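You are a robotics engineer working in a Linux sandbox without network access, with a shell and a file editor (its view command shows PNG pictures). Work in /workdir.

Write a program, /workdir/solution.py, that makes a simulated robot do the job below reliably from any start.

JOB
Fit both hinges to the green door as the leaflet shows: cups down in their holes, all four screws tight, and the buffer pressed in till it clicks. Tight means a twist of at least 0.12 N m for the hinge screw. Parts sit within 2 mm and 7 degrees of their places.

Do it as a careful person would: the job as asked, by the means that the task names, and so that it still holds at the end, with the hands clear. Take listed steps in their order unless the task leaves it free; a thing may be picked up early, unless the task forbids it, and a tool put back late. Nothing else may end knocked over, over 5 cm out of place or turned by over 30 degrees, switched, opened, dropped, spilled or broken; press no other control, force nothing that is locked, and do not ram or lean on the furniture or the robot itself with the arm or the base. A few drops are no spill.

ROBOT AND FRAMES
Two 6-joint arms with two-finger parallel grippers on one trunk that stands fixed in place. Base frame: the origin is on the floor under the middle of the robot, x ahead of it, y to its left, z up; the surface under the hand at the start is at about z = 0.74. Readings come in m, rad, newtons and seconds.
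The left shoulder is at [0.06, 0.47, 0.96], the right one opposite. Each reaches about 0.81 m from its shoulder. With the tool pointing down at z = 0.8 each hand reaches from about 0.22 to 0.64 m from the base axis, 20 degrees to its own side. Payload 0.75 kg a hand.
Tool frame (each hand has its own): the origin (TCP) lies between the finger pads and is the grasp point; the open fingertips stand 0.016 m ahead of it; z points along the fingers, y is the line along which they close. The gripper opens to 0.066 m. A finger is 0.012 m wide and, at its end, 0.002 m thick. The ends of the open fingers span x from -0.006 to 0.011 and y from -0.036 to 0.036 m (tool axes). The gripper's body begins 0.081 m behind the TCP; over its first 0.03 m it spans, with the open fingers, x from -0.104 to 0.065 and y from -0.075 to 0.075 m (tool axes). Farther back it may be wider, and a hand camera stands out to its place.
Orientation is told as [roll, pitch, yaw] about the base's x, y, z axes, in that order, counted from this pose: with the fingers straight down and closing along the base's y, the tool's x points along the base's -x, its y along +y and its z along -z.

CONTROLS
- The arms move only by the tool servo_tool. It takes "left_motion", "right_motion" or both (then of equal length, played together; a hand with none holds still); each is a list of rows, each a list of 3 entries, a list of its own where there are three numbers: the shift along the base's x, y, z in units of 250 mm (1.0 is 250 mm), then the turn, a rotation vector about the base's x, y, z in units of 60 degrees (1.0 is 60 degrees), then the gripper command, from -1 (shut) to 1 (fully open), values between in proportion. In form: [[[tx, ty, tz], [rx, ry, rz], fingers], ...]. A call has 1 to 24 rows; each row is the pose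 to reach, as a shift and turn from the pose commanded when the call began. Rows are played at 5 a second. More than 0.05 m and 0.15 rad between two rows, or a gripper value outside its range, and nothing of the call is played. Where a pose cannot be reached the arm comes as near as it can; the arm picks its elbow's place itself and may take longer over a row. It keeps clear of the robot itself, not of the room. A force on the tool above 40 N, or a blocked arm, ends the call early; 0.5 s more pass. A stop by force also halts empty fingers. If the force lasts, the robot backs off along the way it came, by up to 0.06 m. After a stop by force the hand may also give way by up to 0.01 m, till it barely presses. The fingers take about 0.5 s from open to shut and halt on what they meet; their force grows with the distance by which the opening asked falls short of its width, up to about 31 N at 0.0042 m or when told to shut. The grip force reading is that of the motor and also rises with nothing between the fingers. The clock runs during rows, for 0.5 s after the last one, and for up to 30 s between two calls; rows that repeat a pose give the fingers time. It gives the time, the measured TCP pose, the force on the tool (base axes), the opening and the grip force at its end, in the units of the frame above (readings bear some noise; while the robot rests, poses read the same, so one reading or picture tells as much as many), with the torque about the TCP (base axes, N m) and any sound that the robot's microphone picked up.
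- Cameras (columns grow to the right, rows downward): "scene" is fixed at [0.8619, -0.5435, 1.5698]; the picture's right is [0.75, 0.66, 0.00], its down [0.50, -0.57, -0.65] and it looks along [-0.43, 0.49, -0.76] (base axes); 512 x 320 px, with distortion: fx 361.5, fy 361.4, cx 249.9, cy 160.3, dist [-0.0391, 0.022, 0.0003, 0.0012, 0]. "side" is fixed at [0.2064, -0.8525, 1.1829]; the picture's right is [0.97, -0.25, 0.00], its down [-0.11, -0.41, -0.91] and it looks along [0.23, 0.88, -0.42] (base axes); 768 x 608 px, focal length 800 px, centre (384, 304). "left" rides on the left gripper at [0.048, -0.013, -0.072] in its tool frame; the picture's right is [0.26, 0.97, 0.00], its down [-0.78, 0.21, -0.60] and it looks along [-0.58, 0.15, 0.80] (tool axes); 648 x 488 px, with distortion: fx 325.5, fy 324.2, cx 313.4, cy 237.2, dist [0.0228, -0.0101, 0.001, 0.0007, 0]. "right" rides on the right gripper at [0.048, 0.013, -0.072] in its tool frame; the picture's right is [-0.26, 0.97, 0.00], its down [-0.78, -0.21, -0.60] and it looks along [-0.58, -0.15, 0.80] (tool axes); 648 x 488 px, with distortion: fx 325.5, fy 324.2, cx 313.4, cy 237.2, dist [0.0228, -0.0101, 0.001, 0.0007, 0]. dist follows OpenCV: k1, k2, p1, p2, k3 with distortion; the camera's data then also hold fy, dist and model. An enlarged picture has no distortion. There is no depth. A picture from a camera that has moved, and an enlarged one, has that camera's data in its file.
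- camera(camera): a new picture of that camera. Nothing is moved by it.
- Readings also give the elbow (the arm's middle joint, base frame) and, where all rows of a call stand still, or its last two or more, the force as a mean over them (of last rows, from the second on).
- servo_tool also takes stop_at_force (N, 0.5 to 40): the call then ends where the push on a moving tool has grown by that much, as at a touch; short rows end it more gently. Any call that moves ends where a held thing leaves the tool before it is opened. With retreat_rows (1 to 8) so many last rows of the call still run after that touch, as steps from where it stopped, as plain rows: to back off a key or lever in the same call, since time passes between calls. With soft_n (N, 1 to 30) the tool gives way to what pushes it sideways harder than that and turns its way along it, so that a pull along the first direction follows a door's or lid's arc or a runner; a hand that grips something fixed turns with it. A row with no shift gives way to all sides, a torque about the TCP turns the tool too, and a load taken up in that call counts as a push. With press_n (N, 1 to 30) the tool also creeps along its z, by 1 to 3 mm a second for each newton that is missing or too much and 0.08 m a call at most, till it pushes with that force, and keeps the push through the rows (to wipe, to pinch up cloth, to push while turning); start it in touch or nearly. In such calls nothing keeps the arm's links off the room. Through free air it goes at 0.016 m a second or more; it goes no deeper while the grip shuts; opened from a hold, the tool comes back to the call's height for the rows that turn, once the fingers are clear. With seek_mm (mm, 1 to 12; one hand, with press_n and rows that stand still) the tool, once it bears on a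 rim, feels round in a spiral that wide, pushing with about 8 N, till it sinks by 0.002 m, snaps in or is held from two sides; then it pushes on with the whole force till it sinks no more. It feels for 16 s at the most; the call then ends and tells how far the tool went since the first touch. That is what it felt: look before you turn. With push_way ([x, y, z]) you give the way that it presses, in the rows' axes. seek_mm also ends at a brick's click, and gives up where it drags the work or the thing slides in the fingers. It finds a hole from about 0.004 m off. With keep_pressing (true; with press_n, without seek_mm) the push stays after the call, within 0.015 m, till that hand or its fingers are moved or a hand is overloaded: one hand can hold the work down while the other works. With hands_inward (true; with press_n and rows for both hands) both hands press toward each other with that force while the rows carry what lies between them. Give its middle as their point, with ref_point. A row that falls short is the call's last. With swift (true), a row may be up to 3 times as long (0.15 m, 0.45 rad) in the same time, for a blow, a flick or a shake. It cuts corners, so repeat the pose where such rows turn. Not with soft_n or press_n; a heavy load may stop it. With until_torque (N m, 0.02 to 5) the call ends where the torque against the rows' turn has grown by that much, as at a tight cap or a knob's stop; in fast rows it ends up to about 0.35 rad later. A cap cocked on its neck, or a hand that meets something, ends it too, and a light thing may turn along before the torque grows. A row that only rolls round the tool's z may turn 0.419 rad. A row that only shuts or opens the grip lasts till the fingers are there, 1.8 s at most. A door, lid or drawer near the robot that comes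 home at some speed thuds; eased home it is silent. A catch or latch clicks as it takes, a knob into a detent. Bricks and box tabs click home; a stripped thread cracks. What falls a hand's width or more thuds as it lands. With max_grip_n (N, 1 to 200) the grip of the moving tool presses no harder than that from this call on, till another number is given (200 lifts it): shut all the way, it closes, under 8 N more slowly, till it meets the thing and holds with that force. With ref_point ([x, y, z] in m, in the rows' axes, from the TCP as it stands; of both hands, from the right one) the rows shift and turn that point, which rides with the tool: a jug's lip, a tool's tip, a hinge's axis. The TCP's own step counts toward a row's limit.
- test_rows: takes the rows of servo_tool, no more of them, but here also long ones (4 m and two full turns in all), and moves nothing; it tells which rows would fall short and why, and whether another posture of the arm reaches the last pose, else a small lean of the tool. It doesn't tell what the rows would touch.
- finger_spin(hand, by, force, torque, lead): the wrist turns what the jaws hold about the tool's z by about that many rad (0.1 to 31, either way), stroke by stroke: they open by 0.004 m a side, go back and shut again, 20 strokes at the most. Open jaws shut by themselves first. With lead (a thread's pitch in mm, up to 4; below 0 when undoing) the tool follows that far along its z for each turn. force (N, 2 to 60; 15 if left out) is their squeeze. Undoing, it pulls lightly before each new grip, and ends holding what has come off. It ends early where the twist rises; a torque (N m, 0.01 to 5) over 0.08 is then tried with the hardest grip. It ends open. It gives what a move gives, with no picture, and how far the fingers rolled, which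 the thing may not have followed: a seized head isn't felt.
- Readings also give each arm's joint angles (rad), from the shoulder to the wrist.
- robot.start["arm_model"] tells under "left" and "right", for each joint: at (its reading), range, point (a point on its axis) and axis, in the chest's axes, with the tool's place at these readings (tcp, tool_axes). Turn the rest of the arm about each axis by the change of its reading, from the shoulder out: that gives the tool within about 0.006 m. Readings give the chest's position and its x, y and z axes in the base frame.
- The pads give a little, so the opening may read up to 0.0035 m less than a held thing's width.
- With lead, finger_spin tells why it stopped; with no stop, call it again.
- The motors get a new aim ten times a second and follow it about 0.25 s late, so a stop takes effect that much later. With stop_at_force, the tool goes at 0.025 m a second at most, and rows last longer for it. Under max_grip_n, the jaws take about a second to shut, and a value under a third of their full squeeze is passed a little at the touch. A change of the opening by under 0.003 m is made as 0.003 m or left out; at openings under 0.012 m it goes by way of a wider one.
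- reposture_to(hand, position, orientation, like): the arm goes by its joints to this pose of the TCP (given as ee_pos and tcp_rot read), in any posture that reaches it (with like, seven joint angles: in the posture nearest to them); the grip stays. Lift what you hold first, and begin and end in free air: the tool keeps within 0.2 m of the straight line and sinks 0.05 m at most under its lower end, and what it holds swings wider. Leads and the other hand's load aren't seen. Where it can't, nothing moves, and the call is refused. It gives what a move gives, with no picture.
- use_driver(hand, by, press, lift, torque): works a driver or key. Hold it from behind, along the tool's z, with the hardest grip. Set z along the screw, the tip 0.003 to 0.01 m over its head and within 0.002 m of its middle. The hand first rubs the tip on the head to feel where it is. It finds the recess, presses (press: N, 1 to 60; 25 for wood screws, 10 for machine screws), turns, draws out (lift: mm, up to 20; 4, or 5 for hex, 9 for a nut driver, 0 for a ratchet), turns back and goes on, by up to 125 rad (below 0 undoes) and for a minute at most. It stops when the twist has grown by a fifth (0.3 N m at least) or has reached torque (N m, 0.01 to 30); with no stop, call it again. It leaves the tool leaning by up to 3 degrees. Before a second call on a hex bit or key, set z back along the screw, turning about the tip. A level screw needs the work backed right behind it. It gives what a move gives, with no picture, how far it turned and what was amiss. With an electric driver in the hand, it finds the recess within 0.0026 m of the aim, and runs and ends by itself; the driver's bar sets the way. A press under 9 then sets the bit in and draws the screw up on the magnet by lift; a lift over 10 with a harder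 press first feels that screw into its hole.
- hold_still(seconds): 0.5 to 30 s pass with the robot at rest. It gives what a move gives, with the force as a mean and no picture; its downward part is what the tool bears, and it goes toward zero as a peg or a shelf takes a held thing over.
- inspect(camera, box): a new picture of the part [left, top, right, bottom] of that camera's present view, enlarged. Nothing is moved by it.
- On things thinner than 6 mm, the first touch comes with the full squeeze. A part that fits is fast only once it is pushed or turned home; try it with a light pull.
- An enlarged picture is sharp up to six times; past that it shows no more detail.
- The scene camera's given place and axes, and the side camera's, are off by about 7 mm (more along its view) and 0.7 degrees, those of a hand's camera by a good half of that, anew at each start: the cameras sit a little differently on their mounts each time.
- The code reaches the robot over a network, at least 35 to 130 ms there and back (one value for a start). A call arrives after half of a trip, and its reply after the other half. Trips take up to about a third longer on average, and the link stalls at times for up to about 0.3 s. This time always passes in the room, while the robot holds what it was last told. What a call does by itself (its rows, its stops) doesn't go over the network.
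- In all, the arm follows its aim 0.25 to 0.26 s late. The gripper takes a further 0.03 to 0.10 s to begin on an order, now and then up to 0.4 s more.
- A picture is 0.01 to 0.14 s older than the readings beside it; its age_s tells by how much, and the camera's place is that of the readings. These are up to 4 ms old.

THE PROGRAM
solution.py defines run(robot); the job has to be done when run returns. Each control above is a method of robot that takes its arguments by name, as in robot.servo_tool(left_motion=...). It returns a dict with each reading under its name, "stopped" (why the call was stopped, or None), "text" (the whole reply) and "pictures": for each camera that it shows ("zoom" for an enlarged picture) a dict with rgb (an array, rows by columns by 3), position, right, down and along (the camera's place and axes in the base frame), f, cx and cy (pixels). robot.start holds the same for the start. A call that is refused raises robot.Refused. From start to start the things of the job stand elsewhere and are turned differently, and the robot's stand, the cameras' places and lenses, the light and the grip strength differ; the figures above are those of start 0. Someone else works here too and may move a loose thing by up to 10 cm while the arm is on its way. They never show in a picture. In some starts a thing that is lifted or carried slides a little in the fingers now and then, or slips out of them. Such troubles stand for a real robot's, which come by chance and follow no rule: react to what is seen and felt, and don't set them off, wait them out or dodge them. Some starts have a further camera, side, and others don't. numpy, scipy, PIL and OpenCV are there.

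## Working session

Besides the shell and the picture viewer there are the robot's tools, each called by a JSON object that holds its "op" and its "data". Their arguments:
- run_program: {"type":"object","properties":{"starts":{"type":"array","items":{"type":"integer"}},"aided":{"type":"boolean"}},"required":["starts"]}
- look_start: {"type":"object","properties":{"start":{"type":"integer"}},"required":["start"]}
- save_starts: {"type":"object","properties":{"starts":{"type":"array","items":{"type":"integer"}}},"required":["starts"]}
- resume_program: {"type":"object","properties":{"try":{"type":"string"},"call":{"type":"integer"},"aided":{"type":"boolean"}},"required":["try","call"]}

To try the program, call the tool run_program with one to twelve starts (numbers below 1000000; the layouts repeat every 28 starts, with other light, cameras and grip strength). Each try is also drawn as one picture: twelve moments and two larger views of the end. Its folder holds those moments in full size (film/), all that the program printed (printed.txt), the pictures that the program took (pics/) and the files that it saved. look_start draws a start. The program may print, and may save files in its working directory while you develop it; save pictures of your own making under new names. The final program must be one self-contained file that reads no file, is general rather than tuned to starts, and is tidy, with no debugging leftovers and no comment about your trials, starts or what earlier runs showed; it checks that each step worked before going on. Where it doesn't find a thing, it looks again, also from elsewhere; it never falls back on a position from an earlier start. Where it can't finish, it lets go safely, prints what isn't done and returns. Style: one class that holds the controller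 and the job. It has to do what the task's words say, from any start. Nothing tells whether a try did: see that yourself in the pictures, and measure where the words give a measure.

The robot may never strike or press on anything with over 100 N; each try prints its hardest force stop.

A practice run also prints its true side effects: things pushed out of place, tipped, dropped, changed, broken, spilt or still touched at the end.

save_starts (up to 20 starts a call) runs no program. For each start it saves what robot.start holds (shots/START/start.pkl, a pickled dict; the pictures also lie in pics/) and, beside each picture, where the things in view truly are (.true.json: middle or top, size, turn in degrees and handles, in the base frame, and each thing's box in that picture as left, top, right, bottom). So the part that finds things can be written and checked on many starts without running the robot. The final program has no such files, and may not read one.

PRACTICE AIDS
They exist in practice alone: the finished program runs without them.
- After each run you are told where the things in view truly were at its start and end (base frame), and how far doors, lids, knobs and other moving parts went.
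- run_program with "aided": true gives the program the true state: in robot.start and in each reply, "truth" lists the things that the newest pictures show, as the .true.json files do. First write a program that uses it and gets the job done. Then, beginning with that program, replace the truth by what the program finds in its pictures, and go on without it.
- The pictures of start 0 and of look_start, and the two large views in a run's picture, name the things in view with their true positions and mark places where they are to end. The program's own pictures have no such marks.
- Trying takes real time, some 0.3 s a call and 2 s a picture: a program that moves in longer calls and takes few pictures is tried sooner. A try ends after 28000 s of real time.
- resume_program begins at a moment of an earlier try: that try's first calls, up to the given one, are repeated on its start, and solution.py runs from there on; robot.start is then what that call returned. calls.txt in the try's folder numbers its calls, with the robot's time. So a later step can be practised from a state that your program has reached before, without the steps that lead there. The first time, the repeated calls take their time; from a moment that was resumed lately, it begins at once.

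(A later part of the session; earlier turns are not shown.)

```bash
cd /workdir && cat src/e_look.py
```

```text
    # ---- looking

    def snapshot(self, camera, box):
        data = self.call("inspect", camera=camera, box=box.astype(int).tolist())["pictures"]["zoom"]
        pose = shift(data["position"])
        u, _, v = np.linalg.svd(np.array([data["right"], data["down"], data["along"]]).T)
        pose[:3, :3] = u @ v
        return Record(rgb=np.asarray(data["rgb"]), f=data["f"], centre=np.array([data["cx"], data["cy"]]),
                      pose=pose, blinds=[], cache={})

    def picture(self, arm, point=None, size=None):
        """A picture from a hand's camera, enlarged to a field of some size round a point."""
        rows, columns = arm.lens["rgb"].shape[:2]
        width, middle = columns, np.array([columns, rows]) / 2
        if point is not None:
            x, y, z = carry(inv(self.tool(arm) @ arm.mount @ CAMERA[arm.name]), point)
            if z < 0.02:
                raise RuntimeError("the place to be seen is not before the camera")
            middle = np.array([x, y]) / z * arm.lens["f"] + [arm.lens["cx"], arm.lens["cy"]]
            width = np.clip(arm.lens["f"] * size / z * columns / rows, columns / 6, columns)
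        span = np.array([width, width * rows / columns])
        corner = np.clip(middle - span / 2, 0, [columns, rows] - span)
        picture = self.snapshot(arm.name, np.r_[corner, corner + span])
        picture.read = nearest(arm.side, picture.pose @ inv(CAMERA[arm.name]), self.joints(arm) - arm.bias)
        picture.opening, picture.tint = self.width(arm) + (0.002 if arm.held else 0), arm.tint
        return self.place_picture(arm, picture)

    def overview(self):
        """A picture of the whole table from the fixed camera."""
        picture = self.snapshot("scene", np.r_[0, 0, self.robot.start["pictures"]["scene"]["rgb"].shape[1::-1]])
        picture.tint = table_tint([picture], SIDES.values())
        return picture

    def place_picture(self, arm, picture):
        picture.tool = forward(arm.side, picture.read + arm.bias)
        picture.pose = picture.tool @ arm.mount @ CAMERA[arm.name]
        picture.blinds = finger_solids(picture.tool, picture.opening)
        return picture

    def viewpoint(self, arm, point, distance, tilts, azimuths=circle(12), roll=None, chance=0.0, but=None):
        """Cost and posture of the best view of a point between the open fingertips; the first tilt is the best."""
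        looks = np.array([shift(point) @ rz(a) @ ry(-t * DEG) @ DOWN for a in azimuths for t in tilts])
        extra = np.tile(abs(np.subtract(tilts, tilts[0])) / 30, len(azimuths)) + chance * self.rng.random(len(looks))
        lines = spread(looks, np.outer(np.arange(0.012, distance, 0.012), -UP))
        for box in self.obstacles(but, self.unseen):
            extra += 2 * (box_distance(lines, *box).min(1) < 0.002)
        sight = inv(arm.mount @ CAMERA[arm.name] @ rx(7 * DEG) @ shift(0, 0, distance))
        tools = looks[:, None] @ np.array([rz(angle) @ sight for angle in circle(16)])
        joints, cost = self.postures(arm, tools[:, :, None], hand_balls(OPEN), self.obstacles(), (0.015, 0.04))
        cost += extra[:, None] + (0 if roll is None else 0.5 * abs(joints[:, :, 0, 5] - roll))
        best = np.unravel_index(cost.argmin(), cost.shape)
        return cost[best], joints[best][0]

    def look_from_above(self, point, tilts=(10, 0, 25, 40, 55), closest=0.22, **options):
        """Bring the best placed camera over a point; returns its arm."""
        views = [(*self.viewpoint(arm, point, distance, tilts, **options), arm, extra)
                 for arm in self.arms if not arm.held for distance, extra in ((closest, 0), (closest + 0.08, 0.4), (0.42, 1))]
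        cost, joints, arm, _ = min(views, key=lambda view: view[0] + view[3] + 0.5 * view[2].parked)
        if not np.isfinite(cost):
            raise RuntimeError("a place cannot be seen from anywhere")
        self.travel(arm, joints)
        return arm

    def add_view(self, arm, point, distance, tilts, azimuths, roll):
        cost, joints = self.viewpoint(arm, point, distance, tilts, np.multiply(azimuths, DEG * arm.side), roll)
        if np.isfinite(cost):
            self.travel(arm, joints)
            arm.views.append(self.picture(arm))

    def calibrate(self, passes):
        """Fit the joints' bias, the cameras' mounts and the door's pose to all views of the door."""
        spread_of = np.r_[0.02, 0.008, 0.012, 0.05, 0.03, 0.04, [0.005] * 3, [0.004] * 3]
        slop = np.diag(np.repeat([0.002, 0.0005], 3) ** 2)
        for windows in passes:
            sights = []
            for k, arm in enumerate(self.arms):
                for view in arm.views:
                    fit = track(view, DOOR, self.door.pose, np.repeat([0.04, 0.012], 3), windows, view.pose)
                    if fit.count > 60 and fit.score > 0.35:
                        values, vectors = np.linalg.eigh(fit.information @ inv(np.eye(6) + slop @ fit.information))
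                        sights.append((k, view.read, inv(fit.pose) @ view.pose,
                                       (vectors * np.sqrt(np.maximum(values, 0))).T))
            if any(sum(sight[0] == k for sight in sights) < 2 for k in (0, 1)):
                raise RuntimeError("the door's edges are not seen well enough")

            def door(x):
                return shift(x[24:26], TABLE + BOARD) @ rz(x[26])

            def misses(x):
                rows = []
                for k, read, camera, weights in sights:
                    arm, own = self.arms[k], x[12 * k:12 * k + 12]
                    eye = forward(arm.side, read + own[:6]) @ twist(own[6:]) @ CAMERA[arm.name]
                    miss = weights @ untwist(inv(eye) @ door(x) @ camera)
                    size = miss @ miss / 9 + 1e-9
                    rows.append(miss * np.sqrt(np.log1p(size) / size))
                return np.concatenate(rows + [x[:12] / spread_of, x[12:24] / spread_of])

            guess = np.hstack([np.r_[arm.bias, untwist(arm.mount)] for arm in self.arms]
                              + [self.door.pose[:2, 3], heading(self.door.pose)])
            x = least_squares(misses, guess, x_scale=0.01, ftol=1e-4).x
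            self.door.pose = door(x)
            for arm, own in zip(self.arms, (x[:12], x[12:24])):
                arm.bias, arm.mount = own[:6], twist(own[6:])
                for view in arm.views:
                    self.place_picture(arm, view)

    def first_sight(self):
        """From the views taken so far: the table's colour, the door, and a first calibration."""
        for arm in self.arms:
            arm.tint = table_tint(arm.views, [arm.side])
            for view in arm.views:
                view.tint = arm.tint
        score, pose = stamp(self.views(), "green",
                            *face((-0.13, -0.1985, BOARD), (0.13, 0.1985, BOARD)), circle(72)[:36] - np.pi / 2)
        if score < 0.3:
            raise RuntimeError("the door is not in sight")
        self.door = new(DOOR, pose @ shift(0, 0, BOARD))
        self.calibrate([(50, 35, 20, 10, 5, 3), (16, 8, 4, 2), (5, 3, 1.5)])
        self.table = self.door.pose

    def level(self, points, margin=0.0):
        """Height of the surface under points (x, y), with the door and the blocks taken wider by a margin."""
        height = np.full(np.shape(points)[:-1], TABLE)
        for thing in [self.door, *self.things]:
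            if thing.kind.flat:
                local = (points - thing.pose[:2, 3]) @ thing.pose[:2, :2]
                height[(abs(local) < thing.kind.corners.max(0)[:2] + margin).all(-1)] = TABLE + BOARD
                for well in thing.kind.wells:
                    height[norm(local - well[:2], axis=-1) < CUP_RADIUS - margin] -= CUP_DEPTH
        return height

    def gap(self, kind, pose):
        """How far a pose floats over the surface, or below zero, how far it is sunk into it."""
        points = carry(pose, kind.points)
        least, most = ((points[:, 2] - self.level(points[:, :2], margin)).min() for margin in (0.006, -0.006))
        return np.clip(0, least, most)

    def ground(self, picture, kind, pose):
        """The pose slid along its line of sight until it touches the surface."""
        middle = carry(pose, kind.middle)
        return shift(on_level(picture, project(picture, middle), middle[2] - self.gap(kind, pose)) - middle) @ pose

    def suspects(self, kind, pictures, but=None):
        """Places that look like a thing of this kind and hold nothing known, with their merits."""
        points = np.dstack([PLAN, self.level(PLAN) + kind.size / 7])
        tall = [planes for thing in self.things if thing.kind is LEAFLET for planes in solids(LEAFLET, thing.pose)]
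        pixels = [project(picture, points) for picture in pictures]
        seen = [sample(unhindered(picture), at) * ~hidden(points.reshape(-1, 3), picture.pose[:3, 3], tall).reshape(at.shape[:2])
                for picture, at in zip(pictures, pixels)]
        merit = sum(weight * sample(likeness(picture, kind, self.door.pose), at)
                    for picture, at, weight in zip(pictures, pixels, seen)) / (sum(seen) + 0.3)
        around = np.ones((int(kind.size / CELL / 3) * 2 + 5,) * 2)
        peaks = (merit > 0.05) & (merit == cv2.dilate(merit, around)) & self.on_table(points)
        points, merit = points[peaks], merit[peaks]
        for thing in self.things:
            if thing is not but and not thing.kind.flat and not (kind is SCREW and thing.kind is HINGE):
                for pose, half in thing.kind.boxes:
                    merit *= box_distance(points, thing.pose @ pose, half) > 0.008
        return [(merit[i], points[i]) for i in np.argsort(-merit) if merit[i] > 0]

    def on_table(self, points):
        x, y, _ = np.moveaxis(carry(inv(self.table), points), -1, 0)
        return (x > -0.2) & (x < 0.45) & (abs(y) < 0.59)

    def follow_edges(self, picture, thing, kind, pose, doubt, windows):
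        """Track a thing in a picture, with regard to what may stand before it."""
        others = [(other.kind, other.pose) for other in [self.door, *self.things] if other is not thing
                  and other.kind.size > 0.05 and not other.lost and norm(other.pose[:2, 3] - pose[:2, 3]) < 0.3]
        fit = track(picture, kind, pose, doubt, windows, others=others)
        if thing.kind is DRIVER:
            fit.score *= is_orange(picture, fit.pose)
        return fit

    def best_fit(self, picture, thing, poses, loose=1.0):
        """The best fit to a picture from some first guesses, as a score and a pose.

        A usual way of resting is preferred, and a pose that floats or sinks counts for less.
        """
        kind = thing.kind
        windows = np.array([3, 2, 1.3, 0.8, 0.6]) * kind.reach

        def fits(poses, tilt, height):
            doubt = np.r_[tilt, tilt, 0.15, 0.005, 0.005, height] * loose
            return [self.follow_edges(picture, thing, kind if loose > 1 else shaded(kind), pose, doubt, windows) for pose in poses]

        def merit(fit):
            return fit.score * min(fit.share / (0.35 if loose > 1 else 0.1), 1) - min(25 * max(abs(self.gap(kind, fit.pose)) - 0.002, 0), 0.3)

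        def rested(poses):
            return [self.ground(picture, kind, pose) for pose in (at_rest(kind, pose) for pose in poses) if pose is not None]

        free = sorted(fits(poses, 0.05, 0.003), key=merit)[-3:]
        seated = fits(rested(poses + [fit.pose for fit in free]), 0.003, 0.0007)
        for _ in range(3 * (kind is HINGE and loose > 1)):
            best = max(free, key=merit).pose
            pivot = shift(best[:3, 3])
            free += fits([self.ground(picture, kind, pivot @ rz(a) @ ry(0.13) @ rz(-a) @ inv(pivot) @ best)
                          for a in circle(6)], 0.05, 0.002)
        return max([(merit(fit), fit.pose) for fit in seated] + [(merit(fit) - 0.08, fit.pose) for fit in free],
                   key=lambda result: result[0])

    def refine(self, picture, thing):
        """Correct a thing's pose from a picture; returns whether it is about where it was thought to be."""
        kind, pivot = thing.kind, shift(carry(thing.pose, thing.kind.middle))
        thing.score, pose = self.best_fit(picture, thing, [thing.pose])
        if thing.score < kind.least + 0.15:
            poses = [pivot @ rz(angle * DEG) @ inv(pivot) @ thing.pose for angle in both_ways(0, 8, 16)[1:]]
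            thing.score, pose = max((thing.score, pose), self.best_fit(picture, thing, sweep(picture, kind, poses, 0.01, 3)),
                                    key=lambda fit: fit[0])
        if thing.score > kind.least:
            thing.pose = pose
        return thing.score > kind.least

    def examine(self, arm, thing, point, picture=None):
        """Look closely round a point for a thing, resting in a usual way or leaning on something."""
        kind, (score, pose) = thing.kind, (0, None)
        reach = 0.012 + kind.size / 4
        picture = picture or self.picture(arm, point, kind.size + 2 * reach)
        known = [carry(other.pose, kind.middle) for other in self.things if other.kind is kind and other is not thing]
        for group in (kind.rests, kind.leanings, kind.rests):
            poses = [resting(kind, rz(angle) @ attitude, *point[:2], self.level(point[:2], -kind.size / 9))
                     for attitude in group for angle in circle(36)]
            poses = [pose for pose in (sweep(picture, kind, poses, reach, 12) if poses and score < 0.6 else ())
                     if all(norm(carry(pose, kind.middle) - middle) > kind.size / 3 for middle in known)]
            if poses:
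                score, pose = max((score, pose), self.best_fit(picture, thing, poses, 2.0), key=lambda fit: fit[0])
            if score > 0.3:
                point = carry(pose, kind.middle)
        if kind is BUFFER and pose is not None:           # corners of white paper look much like it
            paper = coloured(picture, "white") * (1 - coloured(picture, "green"))
            score *= sample(paper, project(picture, carry(pose, kind.middle) + lathe((18, 0)))).mean() < 0.35
        thing.score = score
        if score > kind.least:
            thing.pose = pose
        return score > kind.least

    def confirm(self, thing, sure=0.55):
        """Take a second look, from another side, at a thing that fitted only fairly."""
        middle = carry(thing.pose, thing.kind.middle)
        thing.lost = not self.on_table(middle) or thing.score < sure and not (
            self.examine(self.look_from_above(middle, (25, 10, 40), chance=1.0, but=thing), thing, middle)
            and norm(carry(thing.pose, thing.kind.middle) - middle) < 0.008)
        return not thing.lost

    def find(self, kind, count):
        """Find so many things of a kind, looking closely at the likeliest places in the views so far."""
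        refuted = []
        for attempt in range(12 + 2 * count):
            if sum(thing.kind is kind for thing in self.things) == count:
                return
            suspects = [(merit * (0.3 if self.on_door(point) else 1), point) for merit, point in
                        self.suspects(kind, self.views())
                        if all(norm(point - other) > 0.02 for other in refuted)]
            if not suspects or attempt > count + 3 and attempt % 2:
                arm = self.look_from_above(self.somewhere(), chance=1.0)
                arm.views.append(self.picture(arm))
                continue
            point, thing = max(suspects, key=lambda suspect: suspect[0])[1], new(kind, None)
            if self.examine(self.look_from_above(point), thing, point) and self.confirm(thing):
                self.things.append(thing)
            else:
                refuted.append(point)
        raise RuntimeError(f"a {kind.name} is not found")

    def on_door(self, point):
        return (abs(carry(inv(self.door.pose), point)) < DOOR.corners.max(0) + [0, 0, 1])[:3].all()

    def views(self):
        return [view for arm in self.arms for view in arm.views]

    def find_furniture(self, overview):
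        """Add the leaflet, the blocks and the driver to the known things."""
        views = self.views()
        behind = PLAN[..., 0] > self.door.pose[0, 3] + 0.13
        for kind, points, headings, allowed in (
                (LEAFLET, face((0, -0.204, 0), (0.148, 0.204, 0.267), 0.03), np.arange(-30, 31, 5) * DEG, behind),
                (HINGE_BLOCK, face((-0.1, -0.055, BOARD), (0.1, 0.055, BOARD)), circle(48)[:24], True),
                (SCREW_BLOCK, face((-0.07, -0.045, BOARD), (0.07, 0.045, BOARD)), circle(48)[:24], True)):
            score, pose = stamp(views, kind.look, *points, headings, allowed)
            if score > 0.2:
                self.things.append(new(kind, pose))
        pose = self.spot_driver(views + [overview])
        self.block, self.driver = new(TOOL_BLOCK, pose), new(DRIVER, pose)
        self.things += [self.block, self.driver]

    def spot_driver(self, views):
        """The tool block's pose by the orange handle and the yellow one that stand in it."""
        score, at = stamp(views, "orange", HANDLE + 0.006 * UP, HANDLE[:0], [0], against=0.3)
        near = abs(norm(PLAN - at[:2, 3], axis=2) - 0.084) < 0.02
        dx, dy = (at - stamp(views, "yellow", HANDLE * [0.5, 0.5, 0.8] + 0.015 * UP, HANDLE[:0], [0], near, 0.3)[1])[:2, 3]
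        if score < 0.06:
            raise RuntimeError("the electric driver is not in sight")
        return at @ shift(0, 0, 0.006) @ rz(np.arctan2(-dx, dy))

    def align_furniture(self):
        """Fit the leaflet and the flat blocks to their edges in all views."""
        for thing in self.things:
            if thing.kind.flat or thing.kind is LEAFLET:
                for window, doubt in ((16, 0.004), (6, 0.0015)):
                    for view in self.views():
                        fit = track(view, thing.kind, thing.pose, [1e-5, 1e-5, 4 * doubt, doubt, doubt, 1e-5], [window, window / 2])
                        if fit.count > 25 and fit.score > 0.4:
                            thing.pose = fit.pose

    def find_driver(self, views):
        """See the driver closely as it stands in its block, beginning with some wide views."""
        for attempt in range(5):
            if views:
                self.driver.pose = self.spot_driver(views)
            middle = carry(self.driver.pose, DRIVER.middle)
            arm = self.look_from_above(middle, (45, 55, 35), chance=attempt, but=self.driver, closest=0.3)
            picture = self.picture(arm, middle - 0.03 * UP, 0.3)
            poses = sweep(picture, DRIVER, rolled(self.driver.pose, range(-32, 33, 8)), 0.025, 6)
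            fits = [track(picture, DRIVER, pose, [0.02, 0.02, 0.15, 0.01, 0.01, 0.002], (5, 3, 2, 1),
                          others=[(TOOL_BLOCK, pose)]) for pose in poses]
            fit = max(fits, key=lambda fit: fit.score * is_orange(picture, fit.pose))
            self.driver.score = fit.score
            if fit.score * is_orange(picture, fit.pose) > DRIVER.least and fit.share > 0.4:
                self.driver.pose, self.driver.lost = fit.pose, False
                return self.find_block(picture, shift(fit.pose[:2, 3], TABLE + 0.006) @ rz(heading(fit.pose)))
            views = views + [self.picture(arm), self.overview()]
        raise RuntimeError("the electric driver is not seen well enough")

    def find_block(self, picture, pose):
        """Turn the tool block about the driver to where its edges fit best."""
        fits = [track(picture, BLOCK_ALONE, guess, [1e-4, 1e-4, 0.1, 0.002, 0.002, 0.001], (6, 4, 2, 1), pose, [(DRIVER, pose)])
                for guess in rolled(pose, range(-30, 31, 6))]
        fit = max(fits, key=lambda fit: fit.score)
        self.block.pose, self.block.score = fit.pose if fit.score > 0.3 else pose, fit.score

    def survey(self):
        """Look the table over, calibrate both arms on the door, and find all the parts."""
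        self.unseen, self.things = unseen(0.26), []
        for arm in self.arms:
            arm.views, arm.bias, arm.mount = [], np.zeros(6), np.eye(4)
            self.park(arm)
        overview = self.overview()
        for arm in self.arms:
            for x, y, azimuth, tilt, roll in SURVEY:
                self.add_view(arm, [x, y * arm.side, TABLE], 0.42, [tilt], [azimuth], roll)
        self.first_sight()
        self.find_furniture(overview)
        self.unseen = unseen(0.09)
        for arm in self.arms[::-1]:
            for x, y, tilt, roll in CLOSER:
                self.add_view(arm, carry(self.door.pose, [x, y * arm.side, 0]), 0.3, [tilt, tilt - 10, tilt + 10], range(-90, 1, 15), roll)
        self.calibrate([(16, 8, 4, 2), (5, 3, 1.5)])
        self.align_furniture()
        self.find_driver(self.views() + [overview])
        self.find(HINGE, 2)
        self.unseen = None
        self.find(SCREW, 4)
        self.find(BUFFER, 1)
        self.surveyed = True
        for arm in self.arms:
            arm.views = []

    def find_again(self, thing):
        """Search ever wider round the place where a thing was last known to be, and then all over the table."""
        thing.lost = True
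        if self.in_block(thing):
            thing.pose = shift(self.block.pose[:3, 3]) @ rz(heading(thing.pose))
            with suppress(RuntimeError):
                return self.find_driver([])
        known, last, refuted = thing.pose, carry(thing.pose, thing.kind.middle), []
        last[2] = self.level(last[:2]) + thing.kind.size / 7
        for attempt in range(10):
            place = last + np.r_[self.rng.normal(0, 0.03 * attempt, 2), 0] if attempt < 6 else self.somewhere()
            with suppress(RuntimeError):
                arm = self.look_from_above(place, chance=min(attempt / 2, 2), but=thing)
                if attempt == 0 and self.examine(arm, thing, place) and self.confirm(thing):
                    return
                suspects = [(merit - norm(point - last) * (attempt < 6), point)
                            for merit, point in self.suspects(thing.kind, [self.picture(arm)], thing)
                            if sum(norm(point - other) < 0.02 for other in refuted) < 2]
                for _, point in sorted(suspects, key=lambda suspect: -suspect[0])[:3]:
                    if self.examine(arm, thing, point) and self.confirm(thing, 0.7):
                        return
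                    refuted.append(point)
            thing.pose = known
        raise RuntimeError(f"a {thing.kind.name} is not found again")

    def somewhere(self):
        """A place on the table, taken at random."""
        return carry(self.door.pose, self.rng.uniform([-0.15, -0.5, -BOARD], [0.2, 0.5, -BOARD]))

    def move_door(self, pose):
        """Take note of the door's pose, and carry along what is on it."""
        riding = [thing for thing in self.things if not thing.kind.flat and self.on_door(carry(thing.pose, thing.kind.middle))]
        for thing in riding:
            thing.pose = pose @ inv(self.door.pose) @ thing.pose
        self.door.pose = pose

    def fit_door(self, picture, point, loose=1.0, screens=(), level=None):
        """Correct the door's pose near a point, by its own edges and those of the hinges in it.

        A level that has been felt is kept.
        """
        level, play = (TABLE + BOARD, 0.0008) if level is None else (level, 1e-5)
        hinges = [thing for thing in self.things if thing.kind is HINGE and thing.seat is not None]
        others = [*screens] + [(arm.held.kind, self.tool(arm) @ arm.grip.hold) for arm in self.arms if arm.held]
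        others += [(thing.kind, thing.pose) for thing in self.things if thing.kind in (SCREW, BUFFER) and thing.seat is not None]
        start = shift(0, 0, level - self.door.pose[2, 3]) @ self.door.pose
        for hinge in hinges:
            if norm(hinge.pose[:3, 3] - point) < 0.04:
                return self.fit_flange(picture, hinge, start, loose, play, others)
        whole = shape("door", "any", DOOR.parts + [carry(hinge.seat, part) for hinge in hinges for part in HINGE.parts],
                      DOOR.marks + [(carry(hinge.seat, line), up) for hinge in hinges for line, up in HINGE.marks],
                      MM, flat=True)
        fit = track(picture, whole, start, np.r_[1e-4, 1e-4, 0.012 * loose, 0.004 * loose, 0.004 * loose, play],
                    np.array([5, 3.5, 2, 1.2, 0.7]) * [loose, loose, loose ** 0.5, 1, 1], shift(point), others)
        self.door.score = fit.score if fit.count > 50 else 0
        if self.door.score > 0.4:
            self.move_door(shift(fit.pose[:3, 3]) @ rz(heading(fit.pose)))
        return self.door.score > 0.4

    def fit_flange(self, picture, hinge, door, loose, play, others):
        """Correct the door's pose by a close view of a hinge, which may have turned in its hole."""
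        def best(poses, windows, margin=0.0):
            fits = [track(picture, FLANGE, pose, [0.003, 0.003, 0.04, 0.002, 0.002, play], windows, pose,
                          others + [(DOOR, door @ shift(0, 0, -0.002))]) for pose in poses]
            return max(fits, key=lambda fit: fit.score + margin * (fit is fits[0]))

        guess = door @ hinge.seat
        fit = best([guess] + [guess @ shift(carry(rz(angle), [far, 0, 0])) for far in np.arange(0.003, 0.0031 + 0.004 * loose, 0.004)
                              for angle in circle(round(2000 * far))], (2.5, 1.5, 1, 0.7), 0.04)
        for step in (3, 1.5):
            fit = best(rolled(fit.pose, np.multiply(step, both_ways(0, 1, 2, 3, 4)[1:3 + 3 * int(step)])), (1.5, 1, 0.7), 0.04)
        self.door.score = fit.score if fit.count > 50 else 0
        if self.door.score < 0.45:
            return False
        cup, door = shift(hinge.seat[:3, 3]), shift((fit.pose - guess)[:3, 3]) @ door
        edge = track(picture, EDGE, door, [1e-4, 1e-4, 0.015, 0.001, 0.001, 1e-4], (2, 1.2, 0.7), fit.pose,
                     others + [(HINGE, fit.pose), (RIM, fit.pose)])
        self.move_door(shift(fit.pose[:3, 3]) @ rz(heading(edge.pose if edge.score > 0.6 else door)) @ inv(cup))
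        hinge.seat = cup @ rz(heading(inv(self.door.pose) @ fit.pose))
        hinge.pose = self.door.pose @ hinge.seat
        return True

    def find_door(self):
        """Find the door afresh from above."""
        for attempt in range(3):
            pictures = []
            for arm in self.arms:
                cost, joints = self.viewpoint(arm, self.door.pose[:3, 3], 0.42, (15, 30, 45), chance=attempt)
                if np.isfinite(cost) and not arm.held:
                    self.travel(arm, joints)
                    pictures.append(self.picture(arm))
            score, pose = stamp(pictures, "green", *face((-0.13, -0.1985, BOARD), (0.13, 0.1985, BOARD)),
                                heading(self.door.pose) + np.arange(-45, 46, 3) * DEG)
            if score > 0.25:
                self.move_door(pose @ shift(0, 0, BOARD))
                if all([self.fit_door(picture, self.door.pose[:3, 3], 3.0) for picture in pictures]):
                    self.door.lost = False
                    return
        raise RuntimeError("the door is not found again")
```

```bash
cd /workdir && cat src/f_handle.py
```

```text
    # ---- choosing grips

    def grip_costs(self, thing, poses, lift, boxes, least=0.003, part=slice(None)):
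        """Postures and costs, by arm, pose and grip, for taking or leaving a thing at some poses."""
        kind = thing.kind
        tools = runs(kind, poses[:, None] @ np.array([grip.tool for grip in kind.grips]), lift)
        joints, cost = np.zeros((2, *tools.shape[:3], 6)), np.zeros((2, *tools.shape[:2]))
        for opening in {grip.opening for grip in kind.grips}:
            group = np.array([grip.opening == opening for grip in kind.grips])
            for a, arm in enumerate(self.arms):
                joints[a][:, group], cost[a][:, group] = self.postures(
                    arm, tools[:, group], hand_balls(opening)[part], boxes, (least, 0.014))
        return joints, cost

    def free_places(self, thing, attitude=None):
        """Poses in which a thing can be laid on the door, at rest or else in some attitude, and the risk of each."""
        kind = thing.kind
        ways = [(kind.rests[k], risk) for k, risk in kind.places.items()] if attitude is None else [(attitude, 0)]
        if kind.round and attitude is None and thing.pose[2, 2] < -0.9:      # held by the stem, it cannot be laid quite flat
            ways += [(ry(100 * DEG), 0.5), (ry(np.pi), 1)]
        places, risk = map(np.array, zip(*((self.door.pose @ resting(kind, rz(angle) @ way, x, y, 0), risk)
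                                           for x, y in SPOTS for angle in circle(16) for way, risk in ways)))
        hulls = spread(places, kind.hull)
        free = np.all([box_distance(hulls, *box).min(1) > 0.03 for box in self.obstacles(thing, self.door)], 0)
        return places[free], risk[free]

    def prospects(self, thing, targets, lift):
        """Places on the door to lay a thing down, and the cost still to come from each place and each grip."""
        kind, boxes = thing.kind, self.obstacles(thing)
        own = np.array([grip.cost for grip in kind.grips])
        direct = self.grip_costs(thing, np.array(targets), lift, boxes)[1].min(1)
        direct[:, [not grip.fine for grip in kind.grips]] = np.inf
        places, risk = self.free_places(thing)
        tall = [(pose, half) for pose, half in boxes if pose[2, 3] > TABLE + BOARD + 0.02]
        cost = self.grip_costs(thing, places, kind.lift, tall, part=slice(-11, None, 2))[1]
        balls = hand_balls(kind.grips[0].opening)
        for k, grip in enumerate(kind.grips):
            heights = (places @ grip.tool)[:, 2] @ np.c_[balls[:, :3], np.ones(len(balls))].T - balls[:, 3]
            cost[:, :, k] += shortfall(heights.min(1) + 0.004 - TABLE - BOARD, 0.014, 0.003)
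        from_grip = direct
        for _ in range(3):
            from_place = (cost + own + from_grip[:, None]).min((0, 2)) + risk + REGRIP
            from_grip = np.minimum(direct, (cost + from_place[:, None]).min(1))
        return places, from_place, from_grip + own

    def choose_grip(self, thing, from_grip):
        """The arm, the grip, the tool's pose and the drawn-back posture with which to take a thing.

        Grips like those that have been tried cost more.  Where there is no other way, the fingers may graze something.
        """
        poses, extra = stances(thing)
        tools = poses[:, None] @ np.array([grip.tool for grip in thing.kind.grips])
        extra = extra[:, None] + sum(1.5 * np.exp(-((tools - tool)[..., :3, :] ** 2 @ [2.5, 2.5, 2.5, 400]).sum(2)) for tool in thing.tried)
        for least in (0.003, 0.0, -0.003)[:1 + thing.misses]:
            joints, cost = self.grip_costs(thing, poses, self.lift(thing), self.obstacles(thing), least)
            cost = cost + from_grip[:, None] + extra
            a, p, g = np.unravel_index(cost.argmin(), cost.shape)
            if np.isfinite(cost[a, p, g]):
                return self.arms[a], thing.kind.grips[g], tools[p, g], joints[a, p, g, 1]
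        thing.lost, thing.stranded, thing.misses = True, thing.misses > 1, thing.misses + 1
        raise RuntimeError(f"no grip brings the {thing.kind.name} to its place")

    def choose_pose(self, arm, poses, lift, extra=0.0):
        """Cost, pose and lifted posture of the best of some poses for the held thing."""
        tools = runs(arm.held.kind, np.array(poses) @ inv(arm.grip.hold), lift)
        joints, cost = self.postures(arm, tools, hand_balls(arm.grip.opening), self.obstacles())
        best = np.argmin(cost + extra)
        return (cost + extra)[best], poses[best], joints[best, 2]

    def lift(self, thing):
        """How far a thing has to rise to come free."""
        return DRAW if thing.kind is DRIVER and thing.pose[2, 2] > 0.9 else thing.kind.lift

    # ---- taking and leaving things

    def in_block(self, thing):
        return thing is self.driver and thing.pose[2, 2] > 0.9 and norm((thing.pose - self.block.pose)[:2, 3]) < 0.03

    def holder(self, thing):
        return next((arm for arm in self.arms if arm.held is thing), None)

    def take(self, thing, from_grip):
        """Grip a thing and lift it; nothing is taken if the last look shows it elsewhere."""
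        kind = thing.kind
        arm, grip, planned, joints = self.choose_grip(thing, from_grip)
        self.travel(arm, joints, grip.opening)
        if not self.look_at(arm, thing):
            thing.misses += 1
            return
        goal = min(stances(thing)[0] @ grip.tool, key=lambda tool: norm(offset(tool, planned)[3:]))
        if norm(offset(goal, planned, grip.point) * np.repeat([1, 0.05], 3)) > 0.012:
            return
        way = goal[:3, 2] if kind.size > 0.05 else -UP
        short = shift(-way * (0.012 if kind.size < 0.05 else 0.02)) @ goal
        self.line(arm, short)
        thing.tried.append(goal)
        if self.settle(arm, short, grip.point, way, 2) and self.arrive(arm, goal, grip.point, way, 0.002 * (kind.size < 0.05)):
            self.fingers(arm, 0)
        thinnest = 0.002 if kind is SCREW and not grip.fine else 0.65 * grip.span - 0.0015
        missed = arm.opening or not thinnest < self.width(arm) < 1.35 * grip.span + 0.0015
        askew = kind is DRIVER and self.width(arm) > grip.span + 0.0003 * (1 + thing.misses)
        if missed or askew:
            thing.misses += 1
            self.fingers(arm, grip.opening)
            self.line(arm, shift(0, 0, 0.01) @ goal @ shift(0, 0, -kind.back))
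            if not missed:                                # a handle caught by its corners has turned part of the way
                thing.tried.pop()
                self.look_at(arm, thing)
            return
        slip = untwist(shift(-grip.point) @ inv(self.tool(arm)) @ goal @ shift(grip.point)) * [0, 1, 0, 1, 0, 1]
        arm.grip = Record(**vars(grip), width=self.width(arm), first_score=0,
                          hold=shift(grip.point) @ twist(slip) @ shift(-grip.point) @ inv(grip.tool))
        arm.held, thing.seat, thing.fast, thing.pushed, thing.stranded = thing, None, False, False, False
        if self.in_block(thing):
            self.draw_out(arm)
        else:
            self.rise(arm, self.lift(thing))
        self.check_hold(arm)

    def draw_out(self, arm):
        """Draw the held driver out of its block in short steps, lest a lagging joint cock it in the hole."""
        start, mouth, height, stuck = self.tool(arm), shift(carry(self.block.pose, MOUTH)), 0, 0
        with suppress(RuntimeError):
            for _ in range(20):
                lean = turn(2 * DEG * bool(stuck) * carry(rz(2.2 * stuck), [1, 0, 0]))
                self.shove(arm, mouth @ lean @ inv(mouth) @ shift(0, 0, height + 0.012) @ start)
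                gain = self.tool(arm)[2, 3] - start[2, 3] - height
                height, stuck = height + gain, stuck + (gain < 0.004)
                if height > MOUTH[2]:
                    return self.rise(arm, DRAW - height)
        if arm.held:
            self.let_go(arm)
        self.driver.lost = True
        raise RuntimeError("the driver sticks in its block")

    def check_hold(self, arm, picture=None):
        """See how the held thing sits in the fingers; returns whether that could be seen.

        In a picture of its own, a thing that fits much worse than at first is sought where it may have slid.
        """
        kind, grip, search_wide = shaded(arm.held.kind), arm.grip, picture is None
        picture = picture or self.picture(arm, carry(self.tool(arm) @ grip.hold, kind.middle), 1.3 * kind.size + 0.015)
        if kind.round:
            picture = Record(**{**vars(picture), "blinds": [], "cache": {}})
        pose, about = picture.tool @ grip.hold, picture.tool @ shift(grip.point)
        doubt = [0.1, 0.1, 0.1, 0.002, 0.0007, 0.001] if kind.round else [0.02, 0.05, 0.02, 0.002, 0.0005, 0.002]
        if kind.round and not search_wide:                # at its hole it is only pushed along its axis, or pivots
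            about, doubt = pose @ shift(carry(inv(grip.hold), grip.point)), [0.1, 0.1, 0.1, 0.0002, 0.0005, 0.002]
        windows = np.array([4, 3, 2, 1.3, 0.8, 0.6]) * kind.reach
        fit = track(picture, kind, pose, doubt, windows, about)
        if fit.score < max(0.7 * grip.first_score, 0.5):
            guesses = [about @ shift(carry(ry(angle), [0.003 * kind.reach, 0, 0])) @ inv(about) @ pose for angle in circle(6)]
            guesses += [about @ ry(pivot * DEG) @ inv(about) @ pose for pivot in both_ways(12, 24, 36) if kind.round]
            fit = max([fit] + [track(picture, kind, guess, doubt, windows, about) for guess in guesses], key=lambda fit: fit.score)
        if search_wide and fit.score < 0.7 * grip.first_score:
            down = about[:3, 1] * about[2, 1] - UP
            guesses = [shift(down * far) @ about @ ry(pivot * DEG) @ inv(about) @ pose
                       for far in np.linspace(-0.1, 0.45, 15) * kind.size for pivot in both_ways(0, 15, 30)[1:]]
            slid = max((track(picture, kind, guess, doubt, windows, about) for guess in guesses
                        if min(box_distance(about[:3, 3], guess @ at, half) for at, half in kind.boxes) < 0.005),
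                       key=lambda fit: fit.score, default=fit)
            if slid.score > max(0.8 * grip.first_score, fit.score + 0.15):
                fit = slid
        arm.held.score = fit.score
        grip.first_score = grip.first_score or max(fit.score, 0.35)
        if fit.score > max(0.55 * grip.first_score, 0.3):
            grip.hold = inv(picture.tool) @ fit.pose
            slid = carry(grip.hold @ grip.tool, grip.point) - grip.point
            if kind is SCREW and slid @ [0.88, 0, 0.47] < -0.0023:     # its head is near the pads' edge
                grip.fine = False
            return True
        grip.fine = grip.fine and not search_wide
        return False

    def let_go(self, arm):
        """Ease the arm, open the fingers and draw the hand back."""
        thing = arm.held
        self.push(arm, self.tool(arm), arm.grip.point, 0, rows=1)
        tool = self.tool(arm)
        thing.pose, arm.held = tool @ arm.grip.hold, None
        self.fingers(arm, arm.grip.opening)
        self.line(arm, shift(0, 0, 0.004) @ tool @ shift(0, 0, -thing.kind.back))

    def look_at(self, arm, thing):
        """See where a thing is that should be before the open hand; returns whether it was there."""
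        middle = carry(thing.pose, thing.kind.middle)
        picture = self.picture(arm, middle, 1.3 * thing.kind.size + 0.02)
        if self.refine(picture, thing):
            return True
        thing.seat = None
        self.rise(arm, 0.03)
        self.find_again(thing)
        return False

    def set_down(self, arm, places, extra=0.0):
        """Lay the held thing down at the best of some places, let it go and see how it has come to rest.

        A small thing that has twisted in the fingers is let go as it hangs, and left to tip over.
        """
        thing = arm.held
        for _ in range(3):
            choices = [(shift(0, 0, drop) @ places, extra) for drop in (0, 0.006, 0.014)]
            if thing.kind.round:
                poses, risk = self.free_places(thing, DOWN @ ry(-35 * DEG) @ arm.grip.hold)
                choices[2:2] = [(shift(0, 0, drop) @ poses, risk) for drop in (0, 0.006)]
            for poses, risk in choices:
                cost, pose, joints = self.choose_pose(arm, poses, thing.kind.lift, risk)
                if np.isfinite(cost):
                    break
            else:
                raise RuntimeError(f"there is no room to lay the {thing.kind.name} down")
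            if self.carry_to(arm, joints):
                break
        goal, point = pose @ inv(arm.grip.hold), carry(arm.grip.hold, thing.kind.middle)
        self.line(arm, shift(0, 0, 0.008) @ goal)
        self.settle(arm, shift(0, 0, 0.008) @ goal, point, tries=1)
        self.dab(arm, goal, point, deep=0.003)
        self.let_go(arm)
        self.look_at(arm, thing)

    def set_aside(self, arm):
        """Lay the held thing down on the door wherever that is easy."""
        self.set_down(arm, *self.free_places(arm.held))

    def carry_to(self, arm, joints):
        """Carry the held thing to a posture; returns whether it still sits in the fingers much as it did."""
        before = arm.grip.hold
        self.travel(arm, joints)
        self.check_hold(arm)
        change = offset(before, arm.grip.hold)
        return norm(change[:3]) < 0.006 and norm(change[3:]) < 8 * DEG

    def bring(self, thing, targets, lift):
        """Carry a thing to just over one of some poses, laying it down and taking it anew as needed."""
        for _ in range(12):
            arm = self.holder(thing)
            if not arm:
                self.prepare(thing)
                self.take(thing, self.prospects(thing, targets(), lift)[2])
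                continue
            cost, pose, joints = self.choose_pose(arm, targets(), lift, 0 if arm.grip.fine else np.inf)
            if cost > REGRIP:
                places, from_place, _ = self.prospects(thing, targets(), lift)
                detour = self.choose_pose(arm, places, thing.kind.lift, from_place)[0]
                if detour <= cost:
                    self.set_down(arm, places, from_place if np.isfinite(detour) else 0)
                    continue
            if self.carry_to(arm, joints):
                thing.tried = []
                return arm, pose
        raise RuntimeError(f"the {thing.kind.name} does not come into a grip that serves")

    def prepare(self, thing):
        """Empty the hands, and find a thing that has gone astray."""
        for arm in self.arms:
            if arm.held:
                self.set_aside(arm)
        if thing.lost:
            self.find_again(thing)

    def sight_door(self, arm, place, radius):
        """With a thing in hand, look at a place on the door, stepping aside if the hand hides it."""
        here = self.tool(arm)
        steps = np.array([[0, 0, 0]] + [carry(rz(angle), [far, 0, up]) for far in (0.03, 0.06, 0.09, 0.12)
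                                        for up in (0, 0.02) for angle in circle(12)])
        tools = np.array([[shift(step) @ here, here] for step in steps])
        joints, cost = self.postures(arm, tools, self.balls(arm), self.obstacles())
        screens = finger_solids(np.eye(4), arm.grip.width) + solids(arm.held.kind, arm.grip.hold)
        camera, ring = arm.mount @ CAMERA[arm.name], place + lathe((radius / MM, 0), sides=8)
        for i, tool in enumerate(tools[:, 0]):
            points = carry(inv(tool), ring)
            x, y, z = carry(inv(camera), points).T
            cost[i] += 10 * norm(steps[i]) + 4 * np.mean(hidden(points, camera[:3, 3], screens) | (abs(x) > 0.85 * z) | (abs(y) > 0.65 * z))
        if cost.argmin():
            self.travel(arm, joints[cost.argmin(), 0])
        picture = self.picture(arm, place, 0.05 + 3 * radius)
        if not (self.fit_door(picture, place) or self.fit_door(picture, place, 2.5)):
            self.door.lost = True
            raise RuntimeError("the door is not where it was")
```

```bash
cd /workdir && cat dev/part.sh; dev/part.sh 059_start109 486 530 170; sed -n 1,80p dev/hx.py | head -120
```

```text
#!/bin/bash
# part.sh RUN FROM TO : compact log
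awk -v a=$2 -v b=$3 '$1>=a && $1<=b' runs/$1*/log.txt | cut -c1-200 | sed 's/  */ /g; s/ deep / d/; s/\[ /[/g; s/ \]/]/g' | awk '/ dab | bear | shove /{printf "%s", $0; next}{print}' | cut -c1-${4:-360}
486 door True 0.67 [509.5 -53.3] 1.97 hinge -0.4 [2.0, 2.0] pic 111
490 DROPPED
490 FAIL dropped for the test | 
491 STEP see whether a screw is in its hole look_again t=1246 real=1236
494 door False 0.20 [509.5 -53.3] 1.97 hinge -0.4 [5.0, 2.0] pic 112
494 stands False 0.11 [-0.1 0.1] [0. 0. 0.] ([0.728, -0.183, 0.744], 77) pic 112
496 door False 0.14 [509.5 -53.3] 1.97 hinge -0.4 [5.0, 2.0] pic 113
496 stands False 0.11 [1.2 -0.8] [-0.1 -0.1 -0.1] ([0.728, -0.183, 0.744], 77) pic 113
496 STEP set screw 1 stand t=1255 real=1246
499 examine screw [656. -169. 743.] False 0.30
501 examine screw [725. -185. 743.] True 0.68
503 examine screw [725. -187. 744.] True 0.71
503 FAIL no grip brings the screw to its place | 
504 STEP set screw 1 stand t=1276 real=1266
506 examine screw [725. -187. 743.] True 0.75
506 FAIL no grip brings the screw to its place | 
507 STEP set screw 1 stand t=1282 real=1272
507 grip screw right fine z [0.53 0. -0.85] x [-0.8 0. -0.5] q [-0.2 0.6 1.9 -1.6 -0.5 -2.2]
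511 refine screw True 0.76 moved 2 axis 0 spin 0 pic 119
513 dab [-1.1 -0.2 0.8] d0 514 dab [-0.3 0.4 -0.1] d0 515 dab [1.6 -0.9 -0.7] d0.002 516 dab [1. -0.8 -0.6] d0.002 517 shut w 9.7
519 hold True 0.81 w 9.7 [1.1 -1.5 -1.] [0.9 -0.3 0.7] pic 120
523 hold True 0.77 w 9.7 [0.7 -2.3 -0.8] [0.9 -0.4 0.8] pic 121
524 door False 0.13 [509.5 -53.3] 1.97 hinge -0.4 [5.0, 2.0] pic 122
524 door False 0.17 [509.5 -53.3] 1.97 hinge -0.4 [5.0, 2.0] pic 122
524 FAIL the door is not where it was | 
525 STEP find the door find_door t=1325 real=1315
529 door True 0.70 [507. -53.7] 1.94 pic 123
529 STEP set screw 1 stand t=1337 real=1328
import pickle,time,json,glob,traceback,os
from sol import *
import sol
np.set_printoptions(linewidth=200,suppress=True,precision=2)
def sheet(ims,name='a',cols=4,w=384):
    ims=[cv2.resize(np.ascontiguousarray(i if i.ndim==3 else np.dstack([i]*3)),(w,int(round(w*ims[0].shape[0]/ims[0].shape[1]))),interpolation=cv2.INTER_AREA) for i in ims]
    while len(ims)%cols: ims.append(ims[0]*0)
    cv2.imwrite('/workdir/tmp/'+name+'.png',np.vstack([np.hstack(ims[i:i+cols]) for i in range(0,len(ims),cols)])[...,::-1])
def log(*a):
    with open('log.txt','a') as f: print(*a,file=f)
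def save(n,o): pickle.dump(o,open(n+'.pkl','wb'))
def load(n): return pickle.load(open(n,'rb'))
def start_no(): return int(os.getcwd().split('start')[-1])
def truths(s):
    th={}
    for f in glob.glob(f'/workdir/shots/{s%28}/pics/*.true.json'):
        for t in json.load(open(f))['things']: th[(t['name'],tuple(t['centre']))]=t
    return list(th.values())
def offline(V):
    F=Fitter.__new__(Fitter); F.things=[]; F.table=F.door=F.unseen=None; F.rng=np.random.default_rng(0)
    F.arms=[Record(name=n,side=s,bias=np.zeros(6),mount=np.eye(4),views=v,held=None,opening=OPEN,trim=np.zeros(6),sense=0) for (n,s),v in zip(SIDES.items(),V)]; return F
def draw(p,kind,T,im=None,col=(255,0,0)):
    im=p.rgb.copy() if im is None else im
    for u in edges(p,kind,T)[1]:
        if abs(u).max()<3000: cv2.circle(im,tuple(u.round().astype(int).tolist()),1,col,-1)
    return im
def true_pose(t):
    c=np.array(t['centre']); n=t['name']
    if n=='concealed hinge': K,A=HINGE,rz((t['yaw']+90)*DEG)@ry(t['tilt']*DEG)
    elif n=='hinge screw': K,A=SCREW,rz(t['yaw']*DEG)@ry(t['tilt']*DEG)
    elif n=='door buffer': K,A=BUFFER,rz(t['yaw']*DEG)@ry(t['tilt']*DEG)
    elif n=='electric cross screwdriver': return DRIVER,shift(c-[0,0,.153])@rz((t['yaw']+90)*DEG)
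    elif n=='hinge block': return HINGE_BLOCK,shift(c[:2],TABLE)@rz((t['yaw']+90)*DEG)
    elif n=='screw block': return SCREW_BLOCK,shift(c[:2],TABLE)@rz((t['yaw']+90)*DEG)
    elif n=='wall unit door': return DOOR,shift(c[:2],TABLE+BOARD)@rz((t['yaw']+90)*DEG)
    else: return None,None
    return K,shift(c-carry(A,K.middle))@A
class Dev(Fitter):
    """harness: remembers truths and pictures"""
    def __init__(s,robot):
        s.th={}; s.dabs=[]; s.pics=[]; s.n=0; super().__init__(robot); s.t0=time.time()
    def call(s,c,**a):
        r=super().call(c,**a); s.n+=1; s.why=(r.get('stopped'),r.get('left_width'),r.get('right_width'))
        if c=='inspect' and 'truth' in r: s.now=r['truth']
        return r
    def picture(s,arm,point=None,size=None):
        p=super().picture(arm,point,size); s.pics.append(p); p.truth=getattr(s,'now',[]); p.point=point; p.arm=arm.name; p.n=s.n; return p
    def err(s,thing,truth=None):
        c=[(norm(carry(T,K.middle)-carry(thing.pose,K.middle)),T,t) for t in (truth or s.pics[-1].truth) for K,T in [true_pose(t)] if K is thing.kind]
        if not c: return 'no truth'
        d,T,t=min(c,key=lambda c:c[0]); K=thing.kind
        ang=np.arccos(np.clip(T[:3,2]@thing.pose[:3,2],-1,1))/DEG
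        return '%s d=%s axis %.1f yaw %.1f (tilt %s)'%(K.name,((carry(thing.pose,K.middle)-carry(T,K.middle))*1e3).round(1),ang,((heading(thing.pose)-heading(T))/DEG+180)%360-180,t['tilt'])
    def dump(s,name='state'):
        for a in s.arms: a.views=[]
        save(name,Record(arms=s.arms,things=s.things,door=s.door,driver=s.driver,block=s.block,n=s.n,dabs=s.dabs,drawn=s.drawn,table=s.table))
def relink(S):
    K={k.name:k for k in (DOOR,HINGE,SCREW,BUFFER,DRIVER,TOOL_BLOCK,HINGE_BLOCK,SCREW_BLOCK,LEAFLET)}
    for t in S.things+[S.door]: t.kind=K[t.kind.name]; t.tried=[]; t.lost=getattr(t,'lost',False); t.fast=getattr(t,'fast',False); t.stranded=False
    return S
import functools
def traced(cls,*names):
    for n in names:
        def mk(f,n):
            def g(s,*a,**k):
                r=f(s,*a,**k); getattr(s,'on_'+n)(r,*a,**k); return r
            return g
        setattr(cls,n,mk(getattr(cls,n),n))
def mm(v): return (np.asarray(v)*1e3).round(1)
class Trace(Dev):
    verbose=True
    def lg(s,*a): log('%3d'%s.n,*a)
    def tag(s,*items):
        s.pics[-1].over=getattr(s.pics[-1],'over',[])+[(k.name,T) for k,T in items if T is not None]
    def on_examine(s,r,arm,thing,point,*a):
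        s.tag((thing.kind,thing.pose))
        if not r or s.unseen is None and len(s.things)>11: s.lg('examine',thing.kind.name,mm(point).round(),r,'%.2f'%thing.score)
    def refine(s,p,thing):
        T=thing.pose; r=super().refine(p,thing); s.tag((thing.kind,thing.pose)); m=thing.kind.middle
        s.lg('refine',thing.kind.name,r,'%.2f'%thing.score,'moved %.0f axis %.0f spin %.0f'%(1e3*norm(carry(T,m)-carry(thing.pose,m)),angle_between(T,thing.pose)/DEG,heading(inv(T)@thing.pose)/DEG),'pic',len(s.pics)-1); return r
```

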